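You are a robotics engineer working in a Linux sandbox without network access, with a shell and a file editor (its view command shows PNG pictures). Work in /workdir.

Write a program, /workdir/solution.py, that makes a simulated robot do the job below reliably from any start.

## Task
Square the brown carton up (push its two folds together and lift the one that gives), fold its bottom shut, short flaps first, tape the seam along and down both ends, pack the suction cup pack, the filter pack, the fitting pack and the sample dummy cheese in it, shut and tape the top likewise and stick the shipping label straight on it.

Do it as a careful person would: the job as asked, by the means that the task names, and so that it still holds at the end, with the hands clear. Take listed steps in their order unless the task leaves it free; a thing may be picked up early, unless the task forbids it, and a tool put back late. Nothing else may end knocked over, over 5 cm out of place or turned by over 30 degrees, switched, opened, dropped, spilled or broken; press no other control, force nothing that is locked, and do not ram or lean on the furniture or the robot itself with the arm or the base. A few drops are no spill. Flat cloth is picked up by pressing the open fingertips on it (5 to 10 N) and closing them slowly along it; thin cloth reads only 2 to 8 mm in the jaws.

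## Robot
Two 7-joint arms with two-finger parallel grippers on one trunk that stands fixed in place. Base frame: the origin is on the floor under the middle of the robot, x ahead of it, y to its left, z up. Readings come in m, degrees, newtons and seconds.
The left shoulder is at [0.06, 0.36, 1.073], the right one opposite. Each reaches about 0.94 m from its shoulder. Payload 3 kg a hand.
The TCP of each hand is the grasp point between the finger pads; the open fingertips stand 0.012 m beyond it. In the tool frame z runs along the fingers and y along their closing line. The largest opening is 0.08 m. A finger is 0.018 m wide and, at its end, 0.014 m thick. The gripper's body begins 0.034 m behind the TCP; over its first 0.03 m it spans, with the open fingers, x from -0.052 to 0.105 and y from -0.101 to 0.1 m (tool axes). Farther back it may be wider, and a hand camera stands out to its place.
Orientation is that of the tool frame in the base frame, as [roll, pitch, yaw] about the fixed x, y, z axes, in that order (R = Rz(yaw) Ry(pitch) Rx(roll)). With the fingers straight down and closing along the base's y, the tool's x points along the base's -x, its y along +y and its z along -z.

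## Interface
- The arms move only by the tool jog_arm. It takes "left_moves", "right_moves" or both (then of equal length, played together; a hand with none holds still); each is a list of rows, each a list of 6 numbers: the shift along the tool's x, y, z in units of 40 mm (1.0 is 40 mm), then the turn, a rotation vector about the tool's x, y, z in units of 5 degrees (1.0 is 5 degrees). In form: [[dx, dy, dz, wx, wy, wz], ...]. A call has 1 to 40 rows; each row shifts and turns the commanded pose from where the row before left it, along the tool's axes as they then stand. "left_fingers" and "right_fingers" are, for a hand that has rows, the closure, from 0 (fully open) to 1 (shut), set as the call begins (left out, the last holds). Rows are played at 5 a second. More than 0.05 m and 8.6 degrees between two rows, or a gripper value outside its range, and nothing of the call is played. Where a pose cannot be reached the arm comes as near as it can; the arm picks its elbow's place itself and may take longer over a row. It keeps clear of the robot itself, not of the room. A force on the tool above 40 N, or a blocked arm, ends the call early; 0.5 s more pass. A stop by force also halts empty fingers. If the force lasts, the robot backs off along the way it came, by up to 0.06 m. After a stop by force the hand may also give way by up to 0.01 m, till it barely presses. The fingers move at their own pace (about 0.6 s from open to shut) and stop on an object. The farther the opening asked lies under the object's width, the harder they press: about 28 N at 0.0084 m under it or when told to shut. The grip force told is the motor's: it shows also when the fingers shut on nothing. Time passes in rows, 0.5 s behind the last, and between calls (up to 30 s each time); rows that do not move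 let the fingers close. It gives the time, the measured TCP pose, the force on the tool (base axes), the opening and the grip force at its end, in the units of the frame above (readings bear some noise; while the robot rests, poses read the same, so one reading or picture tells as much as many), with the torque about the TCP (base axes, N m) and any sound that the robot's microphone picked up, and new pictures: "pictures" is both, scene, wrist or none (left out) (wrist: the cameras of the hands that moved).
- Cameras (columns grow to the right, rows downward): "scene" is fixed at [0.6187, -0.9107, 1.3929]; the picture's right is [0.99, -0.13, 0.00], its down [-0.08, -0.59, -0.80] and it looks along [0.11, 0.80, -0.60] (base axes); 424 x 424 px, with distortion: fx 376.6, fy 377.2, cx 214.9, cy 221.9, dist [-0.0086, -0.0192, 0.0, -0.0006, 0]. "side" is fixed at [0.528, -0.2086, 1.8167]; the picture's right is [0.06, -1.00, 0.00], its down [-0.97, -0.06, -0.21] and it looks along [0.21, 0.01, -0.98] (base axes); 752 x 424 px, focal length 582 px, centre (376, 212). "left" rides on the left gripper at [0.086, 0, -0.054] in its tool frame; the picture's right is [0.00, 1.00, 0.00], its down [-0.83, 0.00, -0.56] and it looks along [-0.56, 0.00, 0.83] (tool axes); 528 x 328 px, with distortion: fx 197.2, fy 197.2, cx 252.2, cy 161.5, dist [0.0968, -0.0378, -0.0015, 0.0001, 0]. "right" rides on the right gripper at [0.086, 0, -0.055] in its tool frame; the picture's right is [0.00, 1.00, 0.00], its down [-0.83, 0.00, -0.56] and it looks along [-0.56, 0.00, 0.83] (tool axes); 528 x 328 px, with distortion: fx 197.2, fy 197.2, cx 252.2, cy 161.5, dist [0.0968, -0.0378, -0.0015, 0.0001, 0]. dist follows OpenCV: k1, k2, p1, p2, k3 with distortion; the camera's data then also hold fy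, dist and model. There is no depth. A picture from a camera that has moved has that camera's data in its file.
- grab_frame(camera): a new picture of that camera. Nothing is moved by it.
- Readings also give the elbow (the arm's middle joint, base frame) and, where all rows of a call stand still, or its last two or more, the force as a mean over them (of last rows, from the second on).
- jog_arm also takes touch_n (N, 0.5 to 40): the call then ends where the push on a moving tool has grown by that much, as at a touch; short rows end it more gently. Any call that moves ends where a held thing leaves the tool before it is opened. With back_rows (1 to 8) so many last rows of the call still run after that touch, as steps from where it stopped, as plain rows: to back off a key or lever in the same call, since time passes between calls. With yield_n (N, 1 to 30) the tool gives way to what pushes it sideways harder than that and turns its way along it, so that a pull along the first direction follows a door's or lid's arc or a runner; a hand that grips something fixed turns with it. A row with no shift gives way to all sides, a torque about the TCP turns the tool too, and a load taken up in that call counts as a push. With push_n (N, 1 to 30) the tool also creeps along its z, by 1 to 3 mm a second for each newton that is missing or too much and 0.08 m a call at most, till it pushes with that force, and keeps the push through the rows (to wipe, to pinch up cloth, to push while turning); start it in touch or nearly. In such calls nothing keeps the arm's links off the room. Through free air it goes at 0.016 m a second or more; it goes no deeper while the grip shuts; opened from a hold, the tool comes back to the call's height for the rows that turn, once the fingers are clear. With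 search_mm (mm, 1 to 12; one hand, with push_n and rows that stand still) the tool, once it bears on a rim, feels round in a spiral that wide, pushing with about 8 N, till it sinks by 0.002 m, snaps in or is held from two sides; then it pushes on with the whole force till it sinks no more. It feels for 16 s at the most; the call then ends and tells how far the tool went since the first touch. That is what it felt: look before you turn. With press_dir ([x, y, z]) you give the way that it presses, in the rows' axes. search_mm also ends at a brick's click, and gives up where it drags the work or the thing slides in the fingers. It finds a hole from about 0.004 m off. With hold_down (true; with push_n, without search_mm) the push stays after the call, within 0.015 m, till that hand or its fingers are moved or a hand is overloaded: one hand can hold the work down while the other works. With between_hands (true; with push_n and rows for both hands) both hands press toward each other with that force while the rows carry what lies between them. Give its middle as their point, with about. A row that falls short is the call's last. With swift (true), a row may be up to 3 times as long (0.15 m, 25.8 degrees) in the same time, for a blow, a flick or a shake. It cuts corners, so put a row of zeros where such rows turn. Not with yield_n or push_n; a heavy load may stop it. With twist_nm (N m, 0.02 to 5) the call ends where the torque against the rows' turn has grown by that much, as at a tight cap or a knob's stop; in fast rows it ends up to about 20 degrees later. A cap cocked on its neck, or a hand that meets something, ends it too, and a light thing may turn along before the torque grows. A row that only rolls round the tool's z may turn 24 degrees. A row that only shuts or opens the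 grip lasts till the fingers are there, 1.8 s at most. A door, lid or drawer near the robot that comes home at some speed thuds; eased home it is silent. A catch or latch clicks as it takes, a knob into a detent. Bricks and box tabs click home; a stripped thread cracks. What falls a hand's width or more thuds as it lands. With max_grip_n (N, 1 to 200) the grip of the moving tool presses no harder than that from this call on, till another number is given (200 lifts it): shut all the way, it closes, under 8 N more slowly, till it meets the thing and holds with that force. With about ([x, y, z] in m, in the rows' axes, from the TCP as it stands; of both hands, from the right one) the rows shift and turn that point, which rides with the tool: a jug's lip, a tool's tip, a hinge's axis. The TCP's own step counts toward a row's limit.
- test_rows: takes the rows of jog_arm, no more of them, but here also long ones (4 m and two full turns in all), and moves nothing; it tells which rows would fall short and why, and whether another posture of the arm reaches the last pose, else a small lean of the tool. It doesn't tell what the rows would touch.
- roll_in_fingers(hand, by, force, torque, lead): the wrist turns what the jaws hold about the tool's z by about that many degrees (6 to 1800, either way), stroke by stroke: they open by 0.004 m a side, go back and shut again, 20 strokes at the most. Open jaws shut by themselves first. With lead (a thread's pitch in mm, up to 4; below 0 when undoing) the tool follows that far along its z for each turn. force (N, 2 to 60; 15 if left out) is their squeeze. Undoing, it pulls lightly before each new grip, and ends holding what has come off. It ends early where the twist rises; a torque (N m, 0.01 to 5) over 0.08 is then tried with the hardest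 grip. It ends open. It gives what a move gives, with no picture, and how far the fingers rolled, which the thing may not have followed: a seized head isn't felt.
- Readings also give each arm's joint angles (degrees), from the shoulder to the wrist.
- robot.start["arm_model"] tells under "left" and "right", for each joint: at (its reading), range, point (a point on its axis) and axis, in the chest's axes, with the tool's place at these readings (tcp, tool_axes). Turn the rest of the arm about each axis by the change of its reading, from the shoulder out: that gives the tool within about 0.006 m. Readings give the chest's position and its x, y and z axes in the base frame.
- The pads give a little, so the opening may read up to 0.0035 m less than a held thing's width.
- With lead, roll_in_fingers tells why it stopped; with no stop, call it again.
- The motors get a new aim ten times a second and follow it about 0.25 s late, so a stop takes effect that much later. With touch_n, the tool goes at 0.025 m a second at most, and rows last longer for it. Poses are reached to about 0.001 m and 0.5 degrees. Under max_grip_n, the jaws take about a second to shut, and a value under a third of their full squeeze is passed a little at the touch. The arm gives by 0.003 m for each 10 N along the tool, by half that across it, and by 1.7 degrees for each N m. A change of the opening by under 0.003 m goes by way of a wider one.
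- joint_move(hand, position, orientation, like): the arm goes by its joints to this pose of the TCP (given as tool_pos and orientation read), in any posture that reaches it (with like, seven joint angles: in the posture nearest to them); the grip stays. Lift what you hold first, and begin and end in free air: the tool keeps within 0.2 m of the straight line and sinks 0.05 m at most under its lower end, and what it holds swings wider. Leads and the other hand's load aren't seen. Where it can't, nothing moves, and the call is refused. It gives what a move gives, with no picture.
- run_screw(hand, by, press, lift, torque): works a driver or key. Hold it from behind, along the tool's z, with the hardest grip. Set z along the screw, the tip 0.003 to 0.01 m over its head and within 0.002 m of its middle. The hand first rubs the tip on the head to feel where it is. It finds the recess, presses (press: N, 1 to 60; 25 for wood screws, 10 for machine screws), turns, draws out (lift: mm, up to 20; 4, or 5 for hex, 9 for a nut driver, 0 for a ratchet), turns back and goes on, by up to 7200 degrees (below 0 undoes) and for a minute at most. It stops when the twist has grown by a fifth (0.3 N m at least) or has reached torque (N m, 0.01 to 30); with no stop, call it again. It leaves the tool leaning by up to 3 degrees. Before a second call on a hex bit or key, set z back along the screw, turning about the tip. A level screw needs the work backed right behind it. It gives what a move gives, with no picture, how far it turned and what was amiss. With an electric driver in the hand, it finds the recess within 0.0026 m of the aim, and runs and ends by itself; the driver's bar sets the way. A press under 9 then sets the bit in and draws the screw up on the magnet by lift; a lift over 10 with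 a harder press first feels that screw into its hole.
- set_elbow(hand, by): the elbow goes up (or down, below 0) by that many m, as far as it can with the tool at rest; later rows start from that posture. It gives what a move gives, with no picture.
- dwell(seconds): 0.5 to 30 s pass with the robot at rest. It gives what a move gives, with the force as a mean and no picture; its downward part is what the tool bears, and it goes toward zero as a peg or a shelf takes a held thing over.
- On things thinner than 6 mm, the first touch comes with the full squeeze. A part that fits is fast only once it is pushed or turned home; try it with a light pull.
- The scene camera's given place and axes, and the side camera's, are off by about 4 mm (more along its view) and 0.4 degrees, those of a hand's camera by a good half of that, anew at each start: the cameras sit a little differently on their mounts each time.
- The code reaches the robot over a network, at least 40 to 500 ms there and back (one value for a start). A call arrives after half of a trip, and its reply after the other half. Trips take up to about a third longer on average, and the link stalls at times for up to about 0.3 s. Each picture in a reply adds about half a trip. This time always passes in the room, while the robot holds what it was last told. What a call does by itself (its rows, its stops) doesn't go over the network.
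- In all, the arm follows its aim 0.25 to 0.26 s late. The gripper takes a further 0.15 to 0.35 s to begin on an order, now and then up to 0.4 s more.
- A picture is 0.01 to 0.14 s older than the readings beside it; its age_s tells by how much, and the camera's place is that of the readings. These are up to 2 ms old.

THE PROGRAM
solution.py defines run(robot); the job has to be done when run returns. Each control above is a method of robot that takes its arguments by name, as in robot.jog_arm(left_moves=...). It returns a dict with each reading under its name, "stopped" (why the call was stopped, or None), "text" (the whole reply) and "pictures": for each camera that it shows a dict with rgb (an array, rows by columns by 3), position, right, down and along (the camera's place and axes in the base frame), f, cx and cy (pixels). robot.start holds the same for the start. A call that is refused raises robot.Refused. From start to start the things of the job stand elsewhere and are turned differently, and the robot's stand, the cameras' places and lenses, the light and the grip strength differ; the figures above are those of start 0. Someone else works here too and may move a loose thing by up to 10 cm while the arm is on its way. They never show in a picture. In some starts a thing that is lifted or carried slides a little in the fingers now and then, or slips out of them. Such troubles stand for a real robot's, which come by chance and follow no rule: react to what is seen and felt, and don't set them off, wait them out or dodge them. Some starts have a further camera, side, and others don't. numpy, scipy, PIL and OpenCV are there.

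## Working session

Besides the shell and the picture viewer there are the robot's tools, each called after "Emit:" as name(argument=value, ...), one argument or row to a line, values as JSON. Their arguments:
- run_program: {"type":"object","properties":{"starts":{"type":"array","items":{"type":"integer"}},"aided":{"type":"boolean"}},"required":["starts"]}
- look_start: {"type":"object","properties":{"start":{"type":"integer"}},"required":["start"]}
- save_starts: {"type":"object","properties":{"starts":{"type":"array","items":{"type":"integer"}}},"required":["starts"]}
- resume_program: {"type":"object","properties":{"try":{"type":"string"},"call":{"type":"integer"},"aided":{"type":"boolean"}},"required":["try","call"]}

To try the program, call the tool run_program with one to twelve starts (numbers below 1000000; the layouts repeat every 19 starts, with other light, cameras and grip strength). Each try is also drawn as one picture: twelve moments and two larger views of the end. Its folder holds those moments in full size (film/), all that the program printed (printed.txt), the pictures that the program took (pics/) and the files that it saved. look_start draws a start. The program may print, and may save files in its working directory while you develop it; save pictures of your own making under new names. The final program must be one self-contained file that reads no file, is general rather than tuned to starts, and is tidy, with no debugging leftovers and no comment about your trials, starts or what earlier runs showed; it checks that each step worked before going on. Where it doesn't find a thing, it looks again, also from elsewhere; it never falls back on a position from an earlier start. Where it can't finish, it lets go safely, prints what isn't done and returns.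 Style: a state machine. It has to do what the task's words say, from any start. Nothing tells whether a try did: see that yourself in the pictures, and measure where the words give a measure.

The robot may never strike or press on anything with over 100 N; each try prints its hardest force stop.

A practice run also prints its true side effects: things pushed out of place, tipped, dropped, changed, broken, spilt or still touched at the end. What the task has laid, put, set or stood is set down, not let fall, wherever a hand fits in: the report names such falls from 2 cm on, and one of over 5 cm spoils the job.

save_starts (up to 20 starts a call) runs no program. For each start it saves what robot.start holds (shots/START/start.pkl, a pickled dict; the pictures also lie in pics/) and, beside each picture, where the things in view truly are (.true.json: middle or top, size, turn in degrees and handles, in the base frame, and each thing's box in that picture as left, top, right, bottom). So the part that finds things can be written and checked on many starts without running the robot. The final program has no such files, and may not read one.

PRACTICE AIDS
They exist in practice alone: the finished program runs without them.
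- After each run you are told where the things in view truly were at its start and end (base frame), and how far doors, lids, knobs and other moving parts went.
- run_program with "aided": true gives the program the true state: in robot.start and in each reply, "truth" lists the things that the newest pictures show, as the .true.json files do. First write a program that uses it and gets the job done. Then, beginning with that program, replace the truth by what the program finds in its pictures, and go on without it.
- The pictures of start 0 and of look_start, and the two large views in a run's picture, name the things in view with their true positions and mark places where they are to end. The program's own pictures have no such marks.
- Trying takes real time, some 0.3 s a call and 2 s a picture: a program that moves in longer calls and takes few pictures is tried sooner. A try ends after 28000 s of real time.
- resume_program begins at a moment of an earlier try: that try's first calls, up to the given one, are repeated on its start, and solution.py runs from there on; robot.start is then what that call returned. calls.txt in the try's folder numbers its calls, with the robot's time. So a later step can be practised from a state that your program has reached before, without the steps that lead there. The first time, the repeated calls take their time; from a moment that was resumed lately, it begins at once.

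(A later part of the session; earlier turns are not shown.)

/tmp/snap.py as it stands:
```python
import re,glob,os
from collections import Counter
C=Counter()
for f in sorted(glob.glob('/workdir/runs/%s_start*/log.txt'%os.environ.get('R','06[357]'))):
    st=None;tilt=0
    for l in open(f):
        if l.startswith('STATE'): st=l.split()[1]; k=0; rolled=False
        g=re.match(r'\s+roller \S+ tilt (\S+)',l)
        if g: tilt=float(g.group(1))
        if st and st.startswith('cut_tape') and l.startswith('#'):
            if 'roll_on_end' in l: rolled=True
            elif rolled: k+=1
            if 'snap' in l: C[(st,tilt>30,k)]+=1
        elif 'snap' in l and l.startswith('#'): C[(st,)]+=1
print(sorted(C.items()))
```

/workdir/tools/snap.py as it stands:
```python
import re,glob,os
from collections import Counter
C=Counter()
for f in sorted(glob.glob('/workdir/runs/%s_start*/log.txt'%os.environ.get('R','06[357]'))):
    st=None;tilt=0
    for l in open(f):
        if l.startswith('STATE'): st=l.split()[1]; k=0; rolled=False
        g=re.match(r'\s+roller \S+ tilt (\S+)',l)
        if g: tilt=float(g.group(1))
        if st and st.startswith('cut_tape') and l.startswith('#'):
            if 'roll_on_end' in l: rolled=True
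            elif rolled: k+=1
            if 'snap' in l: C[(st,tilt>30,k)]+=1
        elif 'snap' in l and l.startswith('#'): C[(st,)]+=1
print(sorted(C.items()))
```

```bash
cd /workdir; rm -f v/a.png; R=072 python3 - < /tmp/fin.py; R=072 python3 - < /tmp/snap.py; grep -c OK /tmp/mc0.txt /tmp/mc1.txt; grep -h "BAD\|Error\|Trace" /tmp/mc0.txt /tmp/mc1.txt | cut -c1-250; grep -h LAYOUT /tmp/mc?.txt | cut -c1-150; pgrep -f "python3 -" | wc -l
```

```text
(624, 1488, 3)
[(('cut_tape', False, 4), 5), (('cut_tape', False, 5), 4), (('cut_tape', True, 3), 2), (('cut_tape', True, 4), 1), (('cut_tape_top', False, 4), 5), (('cut_tape_top', False, 5), 3), (('cut_tape_top', True, 0), 2), (('cut_tape_top', True, 1), 2), (('cut_tape_top', True, 3), 2), (('cut_tape_top', True, 4), 1), (('cut_tape_top', True, 5), 1)]
/tmp/mc0.txt:294
/tmp/mc1.txt:260
   BAD 2:12 pack sample dummy cheese [0.777 0.02 ] -> [ 0.848 -0.023] 0 ('no hand for sample dummy cheese[ 0.848 -0.023  0.74 ]', []) 10s
   BAD 4:3 pack sample dummy cheese [0.737 0.011] -> [ 0.776 -0.066] 0 ('no hand for sample dummy cheese[ 0.776 -0.066  0.74 ]', []) 16s
   BAD 4:18 pack sample dummy cheese [0.737 0.011] -> [ 0.757 -0.062] 0 ('no hand for sample dummy cheese[ 0.757 -0.062  0.74 ]', []) 7s
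   BAD 8:25 pack filter pack [0.684 0.033] -> [ 0.683 -0.062] 83 ('no hand for filter pack[ 0.683 -0.062  0.74 ]', ['C3']) 17s
   BAD 12:26 pack filter pack [0.624 0.   ] -> [ 0.638 -0.092] 120 ('no hand for filter pack[ 0.638 -0.092  0.74 ]', []) 7s
   BAD 18:15 pack filter pack [0.6   0.012] -> [ 0.642 -0.075] 118 ('no hand for filter pack[ 0.642 -0.075  0.74 ]', []) 4s
   BAD 3:12 pack fitting pack [0.612 0.012] -> [ 0.619 -0.055] -57 ('no hand for fitting pack[ 0.619 -0.055  0.74 ]', []) 4s
   BAD 3:27 pack fitting pack [0.612 0.012] -> [ 0.635 -0.053] -57 ('no hand for fitting pack[ 0.635 -0.053  0.74 ]', []) 4s
   BAD 5:4 pack sample dummy cheese [0.657 0.008] -> [ 0.617 -0.054] 0 ('no hand for sample dummy cheese[ 0.617 -0.054  0.74 ]', []) 7s
   BAD 5:6 clear filter pack [ 0.835 -0.097] -> [ 0.925 -0.079] -47 ("the filter pack can't be moved out of the way", ['S2']) 6s
   BAD 5:20 pack sample dummy cheese [0.636 0.024] -> [ 0.652 -0.055] -7 ('no hand for sample dummy cheese[ 0.652 -0.055  0.74 ]', []) 7s
   BAD 7:21 pack sample dummy cheese [0.764 0.029] -> [ 0.754 -0.068] 0 ('no hand for sample dummy cheese[ 0.754 -0.068  0.74 ]', []) 12s
   BAD 7:28 pack sample dummy cheese [0.764 0.029] -> [ 0.813 -0.054] 0 ('no hand for sample dummy cheese[ 0.813 -0.054  0.74 ]', []) 12s
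   BAD 11:19 pack fitting pack [0.6   0.012] -> [ 0.59  -0.071] -69 ('no hand for fitting pack[ 0.59  -0.071  0.74 ]', []) 3s
   BAD 11:24 pack fitting pack [0.6   0.012] -> [ 0.597 -0.068] -69 ('no hand for fitting pack[ 0.597 -0.068  0.74 ]', []) 3s
   BAD 13:25 pack suction cup pack [0.588 0.012] -> [ 0.635 -0.066] 118 ('no hand for suction cup pack[ 0.635 -0.066  0.74 ]', []) 5s
LAYOUT 0 ('ok', ['C1', 'P', 'P', 'S2', 'P', 'C3', 'P']) 6s
LAYOUT 2 ('ok', ['P', 'P', 'C2', 'P', 'C3', 'P']) 3s
LAYOUT 4 ('ok', ['S0', 'C0', 'P', 'P', 'C2', 'P', 'C3', 'P']) 8s
LAYOUT 6 ('ok', ['C0', 'S2', 'P', 'P', 'C2', 'P', 'C3', 'P']) 7s
LAYOUT 8 ('ok', ['C3', 'P', 'C1', 'P', 'C2', 'P', 'P']) 5s
LAYOUT 10 ('ok', ['C1', 'C0', 'P', 'P', 'C2', 'P', 'C3', 'P']) 6s
LAYOUT 12 ('ok', ['C1', 'C3', 'C0', 'P', 'P', 'P', 'P']) 3s
LAYOUT 14 ('ok', ['C1', 'C2', 'P', 'P', 'P', 'P']) 3s
LAYOUT 16 ('ok', ['C1', 'C2', 'C0', 'P', 'P', 'P', 'C3', 'P']) 7s
LAYOUT 18 ('ok', ['C1', 'C3', 'P', 'P', 'P', 'P']) 3s
LAYOUT 1 ('ok', ['C3', 'C0', 'P', 'C1', 'P', 'C2', 'P', 'P']) 5s
LAYOUT 3 ('ok', ['C1', 'C3', 'C2', 'C0', 'P', 'P', 'P', 'P']) 5s
LAYOUT 5 ('ok', ['C0', 'C1', 'S2', 'P', 'C1', 'P', 'C2', 'P', 'C3', 'P']) 4s
LAYOUT 7 ('ok', ['C1', 'P', 'P', 'P', 'C3', 'P']) 7s
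LAYOUT 9 ('ok', ['P', 'C1', 'P', 'C2', 'P', 'P']) 2s
LAYOUT 11 ('ok', ['C1', 'S0', 'S2', 'C2', 'C0', 'P', 'P', 'P', 'P']) 7s
LAYOUT 13 ('ok', ['C0', 'P', 'P', 'C2', 'P', 'C3', 'P']) 6s
LAYOUT 15 ('ok', ['C0', 'P', 'P', 'P', 'C3', 'P']) 5s
LAYOUT 17 ('ok', ['P', 'P', 'C2', 'P', 'C3', 'P']) 4s
0
```

View /workdir/v/a.png

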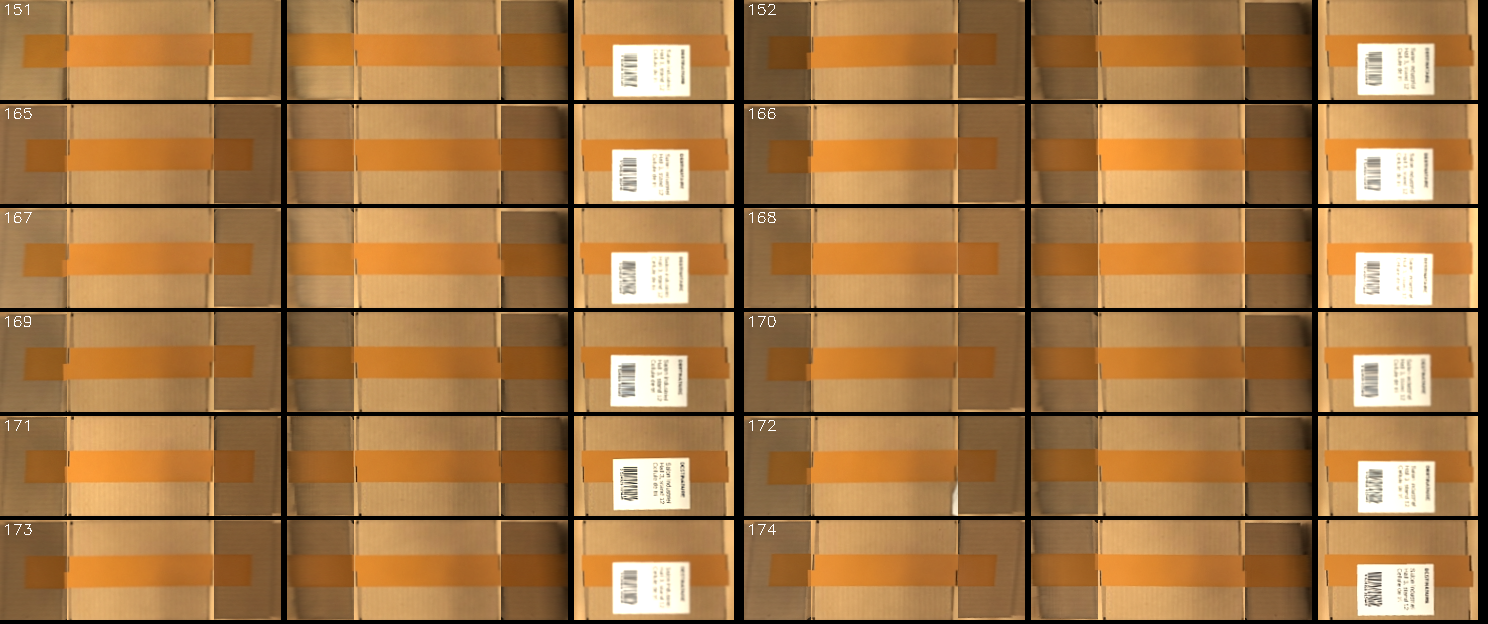

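```bash
cd /workdir && cp -r src src_bak_072 && for f in runs/072_start*/log.txt; do echo $f $(grep -c snap $f); done; sed -n '/def take_gun/,/def squeeze/p' src/p6_job.py
```

```text
runs/072_start151/log.txt 2
runs/072_start152/log.txt 2
runs/072_start165/log.txt 2
runs/072_start166/log.txt 2
runs/072_start167/log.txt 2
runs/072_start168/log.txt 2
runs/072_start169/log.txt 2
runs/072_start170/log.txt 4
runs/072_start171/log.txt 2
runs/072_start172/log.txt 2
runs/072_start173/log.txt 2
runs/072_start174/log.txt 4
    def take_gun(self):
        arms = self.arms
        for _ in range(4):
            old, gun = self.site.gun, self.see_gun()
            if gun is None:
                return self.fetch_gun
            self.site.gun = gun
            if norm(gun.p - old.p) < 0.02:
                break
        self.gun_home = self.gun_home or gun
        self.gun_tilt, self.gun_length = 41.0, 0.235
        grip = on_lying_gun(gun)
        self.travel_down("right", grip, 0.3)
        self.reach_in(right=grip)
        self.load = Grip("right", grip, 0.023)
        arms.grip("right", 1)
        self.check_grip()
        self.undone.setdefault("put the tape gun back")
        arms.go("right", grip.up(0.11), step=0.012)
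        arms.true_up("right")
        self.load = self.load._replace(pose=on_lying_gun(self.gun_home, 28))
        self.check_grip()
        return self.return_gun if self.flaps == "taped" else self.aim_gun

    def roller(self, a, h, lean):
        """The right hand's pose with the gun's roller over the seam, a from its middle and h above the rim."""
        return on_gun(self.box.at(a, 0, h), -self.box.along, lean, self.gun_tilt, self.gun_length)

    def roller_offset(self):
        """The roller's place in the tool's axes."""
        model = self.roller(0, 0, 0)
        return model.R.T @ (self.box.p - model.p)

    def roller_place(self):
        """Where the roller is by the hand's readings: how far along the seam and how far above the rim."""
        hand = self.arms.pose("right")
        offset = hand.p + hand.R @ self.roller_offset() - self.box.p
        return offset @ self.box.along, offset[2]

    def gun_beside(self, a):
        """Two poses of the upright gun to the right of the carton: just above the table and just above the rim."""
        heights = self.table + 0.06 - self.box.p[2], 0.04
        return [self.roller(a, height, 12).shifted(-0.15 * self.box.across) for height in heights]

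    def swing_gun(self, start, goal):
        """Poses that turn the gun from start to goal while its head goes straight and so stays near the table."""
        offset, way = self.roller_offset(), []
        for f in np.linspace(0.125, 1, 8):
            R = self.arms.between("right", start, goal, f).R
            head = (1 - f) * (start.p + start.R @ offset) + f * (goal.p + goal.R @ offset)
            way.append(self.arms.within_reach("right", Pose(head - R @ offset, R)))
        return way

    def roller_touch(self, a, h, lean, force):
        """Goes toward this place of the roller till it touches, and tells where that is."""
        if not self.arms.go("right", self.roller(a, h, lean), touch_n=force, step=0.003):
            raise Setback("the tape gun's roller has missed the carton")
        return self.roller_place()

    def aim_gun(self):
        """Brings the roller in line with the seam, as the left hand's camera sees it, and against the far end."""
        arms, box, roller = self.arms, self.box, self.roller
        low, high = self.gun_beside(0.07)
        way = [*self.swing_gun(arms.aim["right"], low), high, roller(0.1, 0.04, 12), roller(0.135, 0.03, 12)]
        arms.go("right", way, step=0.03, turn=7)
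        for _ in range(4):
            aside = find_roller(self.look("left"), box.at(0.135, 0, 0.03), box.across)
            if aside is None or abs(aside) < 0.0025:
                break
            self.gun_tilt += np.degrees(aside / 0.209)
            arms.go("right", [roller(0.135, 0.03, 12)] * 2, turn=3)
        self.check_grip()
        if aside is None or abs(aside) > 0.005:
            raise Setback("the tape gun's roller is not to be seen over the seam")
        depth = self.TAPE_LEG[self.upright]
        arms.go("right", [roller(0.135, -0.01, 10), roller(0.133, -depth, 4), roller(0.133, -depth, 4)], step=0.015)
        arms.heard.clear()
        self.box = Place(box.at(self.roller_touch(0.102, -depth, 4, 2)[0] - 0.1205), box.yaw)
        self.roller_height = 0.012
        return self.tape_far_half

    def roll_on_end(self, end, height, first_push, turn=0):
        """Rolls up or down the far (1) or near (-1) end to this height, and gives the roller's place there."""
        arms, box, start = self.arms, self.box, self.arms.aim["right"]
        a, h = self.roller_place()
        roller, inward, shift = box.at(a, 0, h), -end * box.along, np.zeros(3)
        # Under load the gun turns in the jaws, so the hand presses in the way that leaves the roller where it is.
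        way = np.cross(box.across, roller - start.p)
        for rolled in (0, 0, 0, 0, 0.25, 0.5, 0.75, 1):
            push = -arms.force("right") @ inward
            if rolled or push < first_push:
                step = np.clip(0.0015 * (self.ROLLER_PUSH - push), -0.008, 0.0035)
                shift += step * (way / (way @ inward) if 1.5 < push < 9 else inward)
                pose = start.turned(rot(box.across, -turn * rolled), roller).shifted(shift).up(rolled * (height - h))
                arms.go("right", [pose] * 4, step=0.005, turn=2)
                self.check_gun()
        return box.at(a, 0, height)

    def roll(self, stations):
        """Rolls along the seam through these (place, lean), keeping the roller's push steady."""
        for a, lean in stations:
            self.arms.go("right", [self.roller(a, self.roller_height, lean)] * 4, step=0.008, turn=3)
            push = self.arms.force("right")[2] + self.GUN_WEIGHT
            self.roller_height += np.clip((push - 7.5) / 3500, -0.002, 0.002)
            self.check_gun()

    def check_gun(self):
        if not self.holds("right"):
            raise Setback("the tape gun has slipped out")

    def tape_runs(self):
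        """Whether tape has been heard to unroll since it was last heard to snap."""
        return [sound for sound in self.arms.heard if sound in ("rip", "snap")][-1:] == ["rip"]

    def tape_far_half(self):
        """Draws the tape up the far end, round the edge and along the seam as far as the left hand allows."""
        arms = self.arms
        self.roll_on_end(1, -0.007, 5.3)
        arms.go("right", [self.roller(0.133, -0.007, 12)] * 2, step=0.008, turn=3)
        arms.true_up("right")
        way = [(0.122, 0.004), (0.118, 0.015), (0.108, 0.02), (0.099, 0.02)]
        arms.go("right", [self.roller(a, h, 12) for a, h in way], step=0.005)
        self.gun_length += (self.roller_touch(0.099, 0.002, 12, 3)[1] - 0.0135) / cos(12)
        self.roll([(0.106, 12), (0.085, 12), (0.06, 12), (0.038, 12)])
        return self.shift_hold

    def shift_hold(self):
        """The left hand makes way for the gun and holds its flap from the side."""
        arms, box = self.arms, self.box
        beside = pointing(box.at(0, 0.058, 0.004), -box.across, 55)
        arms.true_up("left")
        lifted = arms.aim["left"].up(0.04)
        arms.go("left", [lifted, lifted.shifted(0.02 * Z + 0.12 * box.across - 0.03 * box.along),
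                         beside.shifted(0.05 * (Z + box.across))])
        arms.true_up("left")
        arms.go("left", beside.up(0.008), step=0.02)
        arms.press("left", 15, hold_down=True)
        return self.tape_near_half

    def tape_near_half(self):
        self.roll([(0.015, 18), (-0.015, 27), (-0.045, 37), (-0.07, 44), (-0.09, 49), (-0.103, self.END_LEAN)])
        return self.cut_tape

    def cut_tape(self):
        """Takes the tape round the near edge and down the near end, and tips the gun till its blade cuts."""
        arms, box, roller, lean = self.arms, self.box, self.roller, self.END_LEAN
        arc = [roller(-0.109 - 0.017 * sin(k), self.roller_height - 0.01 + 0.017 * cos(k), lean) for k in (20, 55, 90)]
        if arms.go("right", arc + [roller(-0.127, -0.011, lean)], touch_n=12, step=0.005):
            self.roller_height += 0.004
            raise Setback("the tape gun has caught on the carton's edge")
        self.roller_touch(-0.1, -0.011, lean, 2)
        pivot = self.roll_on_end(-1, -self.TAPE_LEG[self.upright], 2.5, 6)
        for turn in (4, 4, 4, 3, 3, 3):
            if self.tape_runs():
                tipped = arms.aim["right"].turned(rot(box.across, turn), pivot)
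                arms.press("right", self.ROLLER_PUSH, toward=box.along, to=[tipped] * 3, step=0.006, turn=2)
        arms.go("right", arms.aim["right"].shifted(-0.04 * box.along), step=0.01)
        arms.true_up("right")
        if self.tape_runs():
            arms.go("right", [roller(-0.145, 0.03, 48), roller(-0.112, 0.025, lean)], step=0.012)
            raise Setback("the tape was not heard to snap")
        self.flaps = "taped"
        arms.true_up("left")
        lifted = arms.aim["left"].shifted(0.06 * Z + 0.03 * box.across)
        arms.move(left=[lifted, lifted.shifted(0.06 * Z + 0.12 * box.across)],
                  right=[roller(-0.155, 0.0, 36), roller(-0.14, 0.06, 26)], step=0.025, turn=6)
        return self.return_gun

    def return_gun(self):
        """Lays the tape gun down where it was found, and looks whether it lies there."""
        arms, home = self.arms, self.gun_home
        arms.true_up("right")
        if self.holds("right"):
            rest, here, way = self.load.pose, arms.aim["right"], []
            if here.p[1] > self.box.p[1] - 0.12:
                low, high = self.gun_beside(0.0)
                here, way = low, [arms.within_reach("right", here.at_height(max(here.p[2], high.p[2]))), high, low]
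            arms.go("right", way + self.swing_gun(here, rest.up(0.09)), step=0.03, turn=7)
            arms.go("right", rest.up(-0.006), touch_n=10, step=0.005)
            if arms.pose("right").p[2] - rest.p[2] > 0.02:
                raise Setback("the tape gun doesn't come down on the table")
            arms.grip("right", 0.3)
            arms.go("right", arms.aim["right"].up(0.1), step=0.025)
        self.load, self.site.gun = None, home
        gun = self.see_gun()
        if gun is None:
            return self.fetch_gun
        self.site.gun = gun
        astray = norm(gun.at(0.1) - home.at(0.1)) > 0.035 or abs(gun.yaw - home.yaw) > 20
        if not astray:
            self.done("put the tape gun back")
        if self.flaps != "taped":
            return self.see_seam if self.flaps == "shut" else self.see_again
        return self.take_gun if astray and self.tries["take_gun"] < 8 else self.check_tape

    def fetch_gun(self):
        """Looks for a tape gun that has fallen, and takes one step toward having it lie ready."""
        if self.tries["fetch_gun"] > 14:
            raise Setback("the tape gun doesn't come to lie ready")
        if self.flaps == "shut":
            self.open_and_rise("left")
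            self.flaps = "ajar"
        self.see_box()
        pose, box, site = self.see_fallen_gun(), self.box, copy(self.site)
        gun = Place(at_height(pose.p + pose.R @ GunModel.HANDLE, self.table), azimuth(pose.R[:, 0]))
        face, drawn_in = round(pose.R[2, 2]), box.p[0] < self.spot.p[0] - 0.03
        self.site.gun, site.gun = gun, None
        if face > 0 and self.lies_ready(gun, spare=0.012):
            if drawn_in:
                return self.shift_box(self.spot.p)
            return self.take_gun if self.flaps == "taped" else self.fold_right_flap
        solids = site.loose() + [Solid(box, (0.11, 0.08), box.p[2] + 0.03)]
        goal = self.on_table(max(0.72, site.edge + 0.16), box.p[1] - 0.36)
        turn = face and norm(gun.at(0.09) - goal) < 0.17 and site.gun_turn(gun, face, goal, solids)
        if turn:
            return self.turn_gun(gun, *turn)
        push = site.gun_push(pose, gun, face, goal, solids)
        if push:
            return self.push_gun(*push, 10 if face else 6)
        if drawn_in:
            raise Setback("the right hand can't get at the fallen tape gun")
        return self.shift_box(self.spot.at(-0.06))

    def shift_box(self, spot):
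        """Slides the carton between both hands, away from a gun behind it or back again."""
        half, goal = self.squeeze(45), Place(at_height(spot, self.box.p[2]), 0.0)
        way = [(self.box, half), (goal, half), (goal, 0.1)]
        self.arms.move(*([on_wall(place, hand, span, 45) for place, span in way] for hand in HANDS), step=0.008)
        self.box = goal
        self.stand_by(*HANDS)
        return self.fetch_gun

    def push_gun(self, grip, way, force):
        """Presses on the gun's head and draws it along the way."""
        arms = self.arms
        self.travel(right=way[-1].up(0.09), rf=grip.closure)
        arms.go("right", [arms.within_reach("right", pose.up(0.09)) for pose in way[::-1]], step=0.02)
        if not arms.go("right", grip.pose.up(-0.025), touch_n=3, step=0.005):
            raise Setback("the tape gun's head is not to be felt")
        arms.press("right", force)
        way = [pose.at_height(arms.aim["right"].p[2]) for pose in way[1:]]
        arms.press("right", force, to=way, step=0.001 * force)
        arms.go("right", arms.within_reach("right", arms.aim["right"].up(0.09)), step=0.02)
        return self.fetch_gun

    def turn_gun(self, gun, grip, goal, end):
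        """Lets the gun hang from a light pinch, turns it and lays it down over its head, with its hub up."""
        arms = self.arms
        self.travel(right=arms.within_reach("right", grip.pose.up(0.09)), rf=grip.closure)
        self.reach_in(right=grip.pose)
        self.load = grip._replace(pose=None)
        arms.go("right", [grip.pose] * 7, 1, max_grip_n=14)
        way = [Pose(gun.at(0.08, 0, 0.33), frame(-Z, grip.pose.R[:, 0])), Pose(goal.at(0.11, 0, 0.33), end.R)]
        arms.go("right", [arms.within_reach("right", pose) for pose in way], step=0.02, turn=6)
        if not arms.go("right", arms.aim["right"].up(-0.08), touch_n=2, step=0.004):
            raise Setback("the tape gun doesn't hang from the fingers")
        arc = [arms.aim["right"].shifted(-0.28 * (sin(k) * goal.along + (1 - cos(k)) * Z)) for k in (10, 20, 30)]
        arms.press("right", 2, to=arc, step=0.008)
        arms.go("right", [arc[-1].shifted(-0.06 * (goal.along + Z)), end.up(0.03)], step=0.012)
        arms.go("right", end.up(-0.004), touch_n=6, step=0.004)
        arms.grip("right", grip.closure, max_grip_n=200)
        self.load = None
        arms.go("right", arms.aim["right"].up(0.1), step=0.025)
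        return self.fetch_gun

    def check_tape(self):
        """Looks at the seam from above and at both ends."""
        arms = self.arms
        contrasts = list(tape_contrast(self.see_box(), self.box, [(a, 0.002) for a in np.linspace(-0.095, 0.095, 11)]))
        for end in (-1, 1):
            view = pointing(self.box.at(0.095 * end, 0, 0.04), -end * self.box.along, 90)
            arms.go("right", [arms.within_reach("right", view.up(0.04)), view])
            contrasts += list(tape_contrast(self.look("right"), self.box, [(0.108 * end, -h) for h in (0.009, 0.028)]))
            arms.go("right", arms.within_reach("right", view.up(0.06)))
        if min(contrasts) < 0.2:
            self.flaps = "ajar"
            raise Setback("tape is missing from the seam or from an end")
        self.done("shut and tape its top" if self.upright else "shut and tape its bottom")
        return self.take_label if self.upright else self.turn_over

    def squeeze(self, dip):
```

```bash
cd /workdir && for s in 170 174; do awk '/STATE aim_gun_top/,/STATE return_gun_top/' runs/072_start$s/log.txt | cut -c1-170 | sed 's/ g[0-9]* q/ q/' | grep -v "shift_hold" ; echo; done | head -110; grep -n "heard" -B3 -A3 src/p1_arms.py | head -50
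```

```text
STATE aim_gun_top call 270 t=717 13:50:25
# 271 aim_gun:1916 t=725 R[0.824 -0.214 1.083] F[0.4 -0.7 -4.8] w0.0219 q[-12 38 20 73 42 62 71]
# 272 look left ['g', 'aim_gun']
    roller -0.0005 tilt 41.0 None
# 273 aim_gun:1927 t=728 R[0.853 -0.216 1.009] F[0.0 0.1 -3.5] w0.0219 q[-9 54 18 56 37 69 78]
# 274 roller_touch:1907 t=730 R[0.837 -0.215 1.009] F[2.1 -0.4 -4.6] w0.0222 q[-10 49 18 65 39 66 75] STOP touch
    rollerplace 0.1207 -0.0394
STATE tape_far_half_top call 274 t=730 13:50:40
    rollerplace 0.1205 -0.0394
# 275 roll_on_end:1946 t=732 R[0.835 -0.216 1.011] F[3.5 -0.2 -4.2] w0.0222 q[-10 48 19 67 40 65 74]
# 276 roll_on_end:1946 t=733 R[0.832 -0.216 1.010] F[4.7 0.8 -3.8] w0.0222 q[-11 47 19 69 40 64 73] >>heard: rip
# 277 roll_on_end:1946 t=735 R[0.829 -0.216 1.012] F[3.8 1.0 -4.2] w0.0222 q[-11 46 19 70 40 64 73]
# 278 roll_on_end:1946 t=736 R[0.826 -0.216 1.012] F[4.2 0.7 -3.8] w0.0226 q[-11 45 19 71 40 63 72]
# 279 roll_on_end:1946 t=738 R[0.823 -0.216 1.020] F[5.0 0.9 -3.8] w0.0227 q[-11 44 19 72 41 63 73]
# 280 roll_on_end:1946 t=740 R[0.822 -0.216 1.027] F[3.5 0.5 -4.1] w0.0229 q[-12 44 19 72 41 64 73]
# 281 roll_on_end:1946 t=742 R[0.818 -0.215 1.036] F[4.7 -0.6 -3.1] w0.0236 q[-12 42 19 73 41 64 73] >>heard: rip
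# 282 roll_on_end:1946 t=743 R[0.818 -0.215 1.044] F[4.3 -0.4 -4.9] w0.0237 q[-12 42 19 72 41 65 74]
# 283 tape_far_half:1970 t=745 R[0.825 -0.215 1.042] F[0.2 -0.6 -4.2] w0.0217 q[-12 41 20 75 42 60 69]
# 284 tape_far_half:1973 t=748 R[0.788 -0.216 1.070] F[-0.2 -0.4 -4.1] w0.0217 q[-14 32 21 86 45 58 66]
# 285 roller_touch:1907 t=750 R[0.789 -0.215 1.062] F[0.1 0.0 -3.4] w0.0220 q[-14 32 21 86 46 58 66] >>heard: rip STOP touch
    rollerplace 0.0988 0.0132
# 286 roll:1953 t=752 R[0.796 -0.215 1.061] F[1.1 0.5 1.4] w0.0220 q[-14 34 21 84 45 58 66]
# 287 roll:1953 t=754 R[0.777 -0.213 1.062] F[1.2 0.0 3.7] w0.0222 q[-15 30 21 90 47 57 64] >>heard: rip
# 288 roll:1953 t=756 R[0.752 -0.213 1.062] F[1.5 -0.8 4.0] w0.0222 q[-16 25 22 96 49 56 62] >>heard: rip
# 289 roll:1953 t=758 R[0.730 -0.211 1.062] F[0.9 0.7 2.7] w0.0222 q[-17 21 22 102 51 55 60] >>heard: rip
STATE tape_near_half_top call 292 t=766 13:51:14
# 293 roll:1953 t=769 R[0.685 -0.210 1.060] F[0.6 0.0 3.8] w0.0222 q[-18 12 24 114 60 50 49] >>heard: rip
# 294 roll:1953 t=772 R[0.623 -0.208 1.052] F[0.1 0.0 2.7] w0.0222 q[-19 1 26 129 75 46 31] >>heard: rip
# 295 roll:1953 t=775 R[0.558 -0.206 1.037] F[0.6 0.0 2.7] w0.0222 q[-17 -10 25 143 93 45 11] >>heard: rip, rip
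# 296 roll:1953 t=778 R[0.511 -0.204 1.024] F[0.3 0.2 1.4] w0.0222 q[-15 -17 25 153 104 46 -2] >>heard: rip
# 297 roll:1953 t=780 R[0.476 -0.203 1.010] F[-0.3 -0.3 2.6] w0.0222 q[-13 -22 25 160 113 49 -13] >>heard: rip
# 298 roll:1953 t=782 R[0.458 -0.203 1.005] F[-0.4 -0.1 2.6] w0.0222 q[-14 -25 27 164 116 50 -15]
STATE cut_tape_top call 298 t=782 13:51:29
# 299 cut_tape:1999 t=785 R[0.434 -0.202 0.982] F[-0.2 -0.5 -4.4] w0.0216 q[-13 -25 27 168 120 51 -18]
# 300 roller_touch:1907 t=787 R[0.440 -0.202 0.983] F[0.2 0.0 -4.2] w0.0219 q[-13 -24 27 167 119 51 -18] >>heard: rip STOP touch
    rollerplace -0.1217 -0.0121
    rollerplace -0.1217 -0.0121
# 301 roll_on_end:1946 t=789 R[0.442 -0.203 0.983] F[-3.2 -0.7 -3.7] w0.0223 q[-13 -24 27 166 118 51 -18]
# 302 roll_on_end:1946 t=790 R[0.442 -0.202 0.975] F[-2.8 -0.2 -3.0] w0.0223 q[-14 -22 27 166 120 51 -21] >>heard: rip
# 303 roll_on_end:1946 t=792 R[0.441 -0.202 0.967] F[-4.5 0.1 -2.5] w0.0231 q[-14 -20 27 166 122 53 -25]
# 304 roll_on_end:1946 t=794 R[0.439 -0.203 0.956] F[-2.0 0.5 -5.2] w0.0231 q[-15 -18 27 167 124 54 -30] >>heard: rip
# 305 roll_on_end:1946 t=796 R[0.439 -0.203 0.947] F[-3.4 0.4 -3.0] w0.0234 q[-15 -16 28 167 126 55 -34] >>heard: snap, rip
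# 306 cut_tape:2007 t=798 R[0.448 -0.203 0.958] F[-2.1 0.0 -3.5] w0.0234 q[-15 -17 27 165 122 52 -27] >>heard: snap, rip
# 307 cut_tape:2007 t=799 R[0.459 -0.204 0.966] F[-1.2 -0.2 -3.7] w0.0234 q[-15 -17 27 162 117 50 -19]
# 308 cut_tape:2007 t=801 R[0.469 -0.204 0.974] F[-2.2 0.0 -3.1] w0.0233 q[-15 -16 26 160 112 48 -12] >>heard: snap
# 309 cut_tape:2008 t=803 R[0.431 -0.203 0.975] F[-0.3 -0.4 -3.9] w0.0225 q[-12 -24 26 167 114 50 -11]
# 310 cut_tape:2016 t=806 L[0.710 0.002 0.966] F[-0.7 0.0 -0.7] w0.0560 q[-24 58 63 90 -22 45 -59] R[0.500 -0.204 1.099] F[0.1 -0.8 -5.0] w0.0222 g24 q[-14 -26 21 149 
STATE return_gun_top call 310 t=806 13:51:46

STATE aim_gun_top call 309 t=840 13:51:13
# 310 aim_gun:1916 t=847 R[0.824 -0.208 1.080] F[-0.2 -0.5 -3.3] w0.0217 q[-9 40 16 70 43 65 69]
# 311 look left ['g', 'aim_gun']
    roller -0.009500000000000001 tilt 41.0 None
# 312 aim_gun:1922 t=849 R[0.825 -0.209 1.080] F[0.1 0.4 -4.7] w0.0217 q[-10 40 17 70 45 66 68]
# 313 look left ['g', 'aim_gun']
    roller -0.0005 tilt 38.395646385768984 None
# 314 aim_gun:1927 t=852 R[0.853 -0.209 1.004] F[-0.4 0.2 -4.8] w0.0217 q[-7 57 15 52 41 73 76]
# 315 roller_touch:1907 t=854 R[0.838 -0.209 1.006] F[0.9 0.3 -3.6] w0.0220 q[-8 51 16 61 42 70 73] STOP touch
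    rollerplace 0.1203 -0.0425
STATE tape_far_half_top call 315 t=854 13:51:31
    rollerplace 0.1205 -0.0425
# 316 roll_on_end:1946 t=856 R[0.835 -0.209 1.006] F[3.4 1.2 -4.4] w0.0220 q[-8 50 16 63 43 69 72] >>heard: rip
# 317 roll_on_end:1946 t=857 R[0.832 -0.209 1.006] F[3.5 0.0 -4.3] w0.0220 q[-9 49 16 65 43 69 71]
# 318 roll_on_end:1946 t=859 R[0.828 -0.209 1.006] F[4.1 0.6 -3.9] w0.0226 q[-9 48 16 66 43 68 70]
# 319 roll_on_end:1946 t=860 R[0.825 -0.209 1.007] F[4.3 1.2 -3.7] w0.0228 q[-9 47 16 68 44 68 70]
# 320 roll_on_end:1946 t=862 R[0.823 -0.209 1.016] F[4.9 0.8 -5.2] w0.0227 q[-9 46 16 68 44 68 70] >>heard: rip
# 321 roll_on_end:1946 t=864 R[0.822 -0.209 1.025] F[4.4 0.3 -4.3] w0.0229 q[-9 46 16 68 44 68 71]
# 322 roll_on_end:1946 t=866 R[0.819 -0.208 1.035] F[5.4 1.1 -4.6] w0.0230 q[-9 44 16 69 44 69 71] >>heard: rip
# 323 roll_on_end:1946 t=868 R[0.819 -0.208 1.044] F[4.0 0.9 -4.0] w0.0230 q[-9 44 16 69 44 69 72]
# 324 tape_far_half:1970 t=870 R[0.823 -0.207 1.042] F[0.4 0.6 -3.7] w0.0221 q[-10 42 17 72 46 64 66]
# 325 tape_far_half:1973 t=873 R[0.790 -0.209 1.069] F[-1.0 -0.1 -4.0] w0.0221 q[-12 34 18 82 48 63 64]
# 326 roller_touch:1907 t=874 R[0.790 -0.208 1.065] F[0.3 -0.4 -5.4] w0.0221 q[-12 34 18 82 48 63 63] >>heard: rip STOP touch
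    rollerplace 0.0991 0.0157
# 327 roll:1953 t=876 R[0.796 -0.209 1.064] F[-0.2 -0.7 1.4] w0.0221 q[-12 35 18 81 48 63 64]
# 328 roll:1953 t=878 R[0.774 -0.208 1.065] F[0.6 0.6 4.5] w0.0221 q[-12 30 18 88 50 61 61] >>heard: rip
# 329 roll:1953 t=880 R[0.750 -0.208 1.064] F[0.6 0.3 2.2] w0.0221 q[-13 26 19 95 52 60 59] >>heard: rip
# 330 roll:1953 t=882 R[0.729 -0.207 1.064] F[1.0 -0.2 4.4] w0.0221 q[-14 22 19 100 54 59 57] >>heard: rip
STATE tape_near_half_top call 333 t=891 13:52:03
# 334 roll:1953 t=894 R[0.683 -0.208 1.062] F[1.5 0.3 3.0] w0.0221 q[-16 13 21 113 62 55 46] >>heard: rip
# 335 roll:1953 t=897 R[0.621 -0.209 1.053] F[-0.1 0.3 2.5] w0.0221 q[-17 2 22 128 75 51 29] >>heard: rip
# 336 roll:1953 t=900 R[0.556 -0.210 1.038] F[-0.4 0.1 2.0] w0.0221 q[-16 -9 21 143 90 50 10] >>heard: rip, rip
# 337 roll:1953 t=903 R[0.509 -0.211 1.025] F[-0.9 -0.3 0.4] w0.0221 q[-14 -16 20 153 99 52 -3] >>heard: rip
# 338 roll:1953 t=905 R[0.473 -0.212 1.011] F[1.1 1.8 2.8] w0.0221 q[-13 -20 20 160 106 54 -13] >>heard: rip
# 339 roll:1953 t=907 R[0.454 -0.211 1.006] F[-0.2 0.6 2.3] w0.0221 q[-12 -23 20 164 109 55 -16]
STATE cut_tape_top call 339 t=907 13:52:19
# 340 cut_tape:1999 t=911 R[0.431 -0.211 0.984] F[0.4 -0.3 -4.3] w0.0221 q[-13 -24 21 167 110 56 -17]
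# 341 roller_touch:1907 t=912 R[0.441 -0.211 0.983] F[-1.0 -1.1 -4.8] w0.0221 q[-13 -22 21 166 110 56 -17] >>heard: rip STOP touch
    rollerplace -0.1205 -0.0160
    rollerplace -0.1205 -0.0160
# 342 roll_on_end:1946 t=914 R[0.444 -0.211 0.984] F[-3.2 -0.2 -3.3] w0.0219 q[-13 -21 21 165 110 56 -17] >>heard: rip
# 343 roll_on_end:1946 t=916 R[0.443 -0.211 0.977] F[-5.0 -0.6 -2.2] w0.0227 q[-13 -20 21 165 111 56 -21]
# 344 roll_on_end:1946 t=918 R[0.441 -0.211 0.968] F[-5.0 -1.0 -3.3] w0.0229 q[-14 -18 21 166 113 57 -25]
# 345 roll_on_end:1946 t=920 R[0.437 -0.211 0.959] F[-5.7 -0.1 -2.7] w0.0232 q[-14 -16 21 166 115 58 -30] >>heard: rip
# 346 roll_on_end:1946 t=922 R[0.434 -0.211 0.947] F[-4.0 -0.4 -3.5] w0.0233 q[-14 -14 21 167 118 59 -34] >>heard: snap, rip
# 347 cut_tape:2007 t=923 R[0.444 -0.211 0.957] F[-2.0 -0.6 -3.3] w0.0233 q[-14 -15 21 165 114 56 -27] >>heard: snap, rip
# 348 cut_tape:2007 t=925 R[0.457 -0.210 0.966] F[-3.8 0.3 -2.7] w0.0233 q[-14 -15 21 162 109 55 -19]
# 349 cut_tape:2007 t=927 R[0.469 -0.211 0.974] F[-1.7 0.0 -4.1] w0.0233 q[-14 -14 21 160 105 53 -12] >>heard: snap
# 350 cut_tape:2008 t=929 R[0.428 -0.211 0.974] F[0.0 0.6 -4.1] w0.0220 q[-12 -22 20 167 107 55 -12]
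# 351 cut_tape:2016 t=931 L[0.699 0.005 0.966] F[-0.3 -0.2 -0.4] w0.0560 q[-27 58 66 94 -27 42 -54] R[0.499 -0.211 1.103] F[0.5 0.4 -3.3] w0.0220 g25 q[-14 -24 17 148 
STATE return_gun_top call 351 t=931 13:52:39

116-    def __init__(self, robot):
117-        self.robot = robot
118-        self.reply = robot.start
119:        self.heard = []
120-        chest = np.array(robot.start["chest position"])
121-        self.shoulder = {h: chest + np.array([0.06, 0.36 * SIDE[h], 0.0]) for h in HANDS}
122-        self.aim = {h: self.pose(h) for h in HANDS}
--
196-    def _take(self, reply):
197-        self.reply = reply
198-        for line in reply["text"].splitlines():
199:            if line.startswith("heard:"):
200:                self.heard += [sound.strip() for sound in line[6:].split(",")]
201-
202-    def move(self, left=None, right=None, step=0.035, turn=7.5, lf=None, rf=None, spare=3, **options):
203-        """Moves through the given poses, both hands in step. True if a touch that was asked for ended it."""
```

```bash
cd /workdir && for d in runs/055_* runs/058_* runs/063_* runs/065_* runs/066_* runs/068_* runs/072_*; do s=$(grep -v "^The job is done\|^Not done" $d/printed.txt | sed -E 's/: stopped in row ([0-9]+) \((.)[a-z]* hand\): the held thing left.*/:\2slip\1/; s/: stopped in row.*force on the tool.*/:FORCE/; s/: the (.)[a-z]* hand.s jaws read ([0-9.]+).*/:jaws\2/' | cut -c1-44 | uniq | head -5 | tr '\n' ';'); r=$(tail -1 $d/printed.txt | cut -c1-3); [ -n "$s" ] && echo "${d#runs/} $r $s"; done | sed 's/_start/:/'
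```

```text
055:100 The clear_room:FORCE;
055:102 The take_gun:rslip12;take_gun:rslip14;
055:91 The aim_gun:rslip7;
055:93 Not take_gun:rslip8;tape_far_half:rslip9;cut_tape: the tape gun's roller has missed t;
055:96 The spread_flaps: a hand met something on its wa;pack:rslip7;
055:97 The aim_gun:rslip7;pack:jaws0.000;return_gun:rslip1;
055:98 The aim_gun:rslip8;
055:99 The pack:rslip10;pack:lslip7;
058:103 The aim_gun:rslip18;pack:lslip7;aim_gun:rslip10;
058:106 The pack:jaws0.000;
058:107 The return_gun:rslip1;
058:110 Not pack:rslip8;take_label:FORCE;take_label: the label is not to be seen;
058:112 Not fold_left_flap: the left flap doesn't fold d;fold_short_flaps:FORCE;
058:113 The pack:jaws0.000;aim_gun:rslip13;
058:114 Not aim_gun:rslip9;tape_far_half: the tape gun's roller has mis;fetch_gun: the tape gun is not to be seen;
063:115 The pack:jaws0.000;
063:116 The pack:rslip8;pack:jaws0.000;pack:FORCE;pack:lslip4;pack:rslip5;
063:117 The press_label:FORCE;
063:118 The clear_room: the suction cup pack is not to b;aim_gun:rslip8;
063:119 Not return_gun:rslip20;fetch_gun: the right hand can't get at the f;turn_over: the hands are not on the carton's;
063:120 The pack:jaws0.000;
063:121 The clear_room:lslip4;
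063:122 The fold_right_flap: the right flap doesn't fold;
063:123 The pack:lslip5;
063:124 The pack:lslip5;
063:126 The pack:rslip4;
065:128 Not clear_room:jaws0.000;clear_room: the fitting pack can't be moved ;
065:129 The clear_room:lslip4;clear_room:lslip6;pack:jaws0.000;aim_gun:rslip15;
065:130 The pack:jaws0.000;
065:131 The take_label:FORCE;
065:132 The return_gun:rslip40;
065:134 The take_gun:rslip8;
065:135 The pack:lslip4;
065:136 The pack:jaws0.000;
066:139 Not cut_tape: a pose was out of reach;fold_right_flap: the right flap doesn't fold;
066:142 The square_up: a hand met something on its way i;pack:jaws0.000;
066:144 Not fold_short_flaps: stopped in row 11 (left ha;pack: a hand met something on its way in;
066:145 Not clear_room:jaws0.000;square_up:FORCE;pack:rslip4;check_label: the label is not to be seen str;
066:147 The pack:jaws0.000;
066:150 The return_gun:rslip18;return_gun:rslip10;
068:154 The pack:rslip5;
068:155 The clear_room:lslip5;take_gun:rslip8;pack:rslip4;
068:156 The pack:lslip4;return_gun:rslip3;
068:157 Not clear_room:jaws0.000;pack:FORCE;pack: packing makes no headway;
068:159 The pack:rslip8;
068:164 The pack:rslip5;
072:152 The return_gun:rslip22;
072:165 The return_gun:rslip35;
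072:166 The pack:rslip4;pack:rslip9;take_gun:rslip9;
072:172 The clear_room: a hand met something on its way ;
072:173 The pack:jaws0.000;
072:174 The clear_room:rslip10;
```

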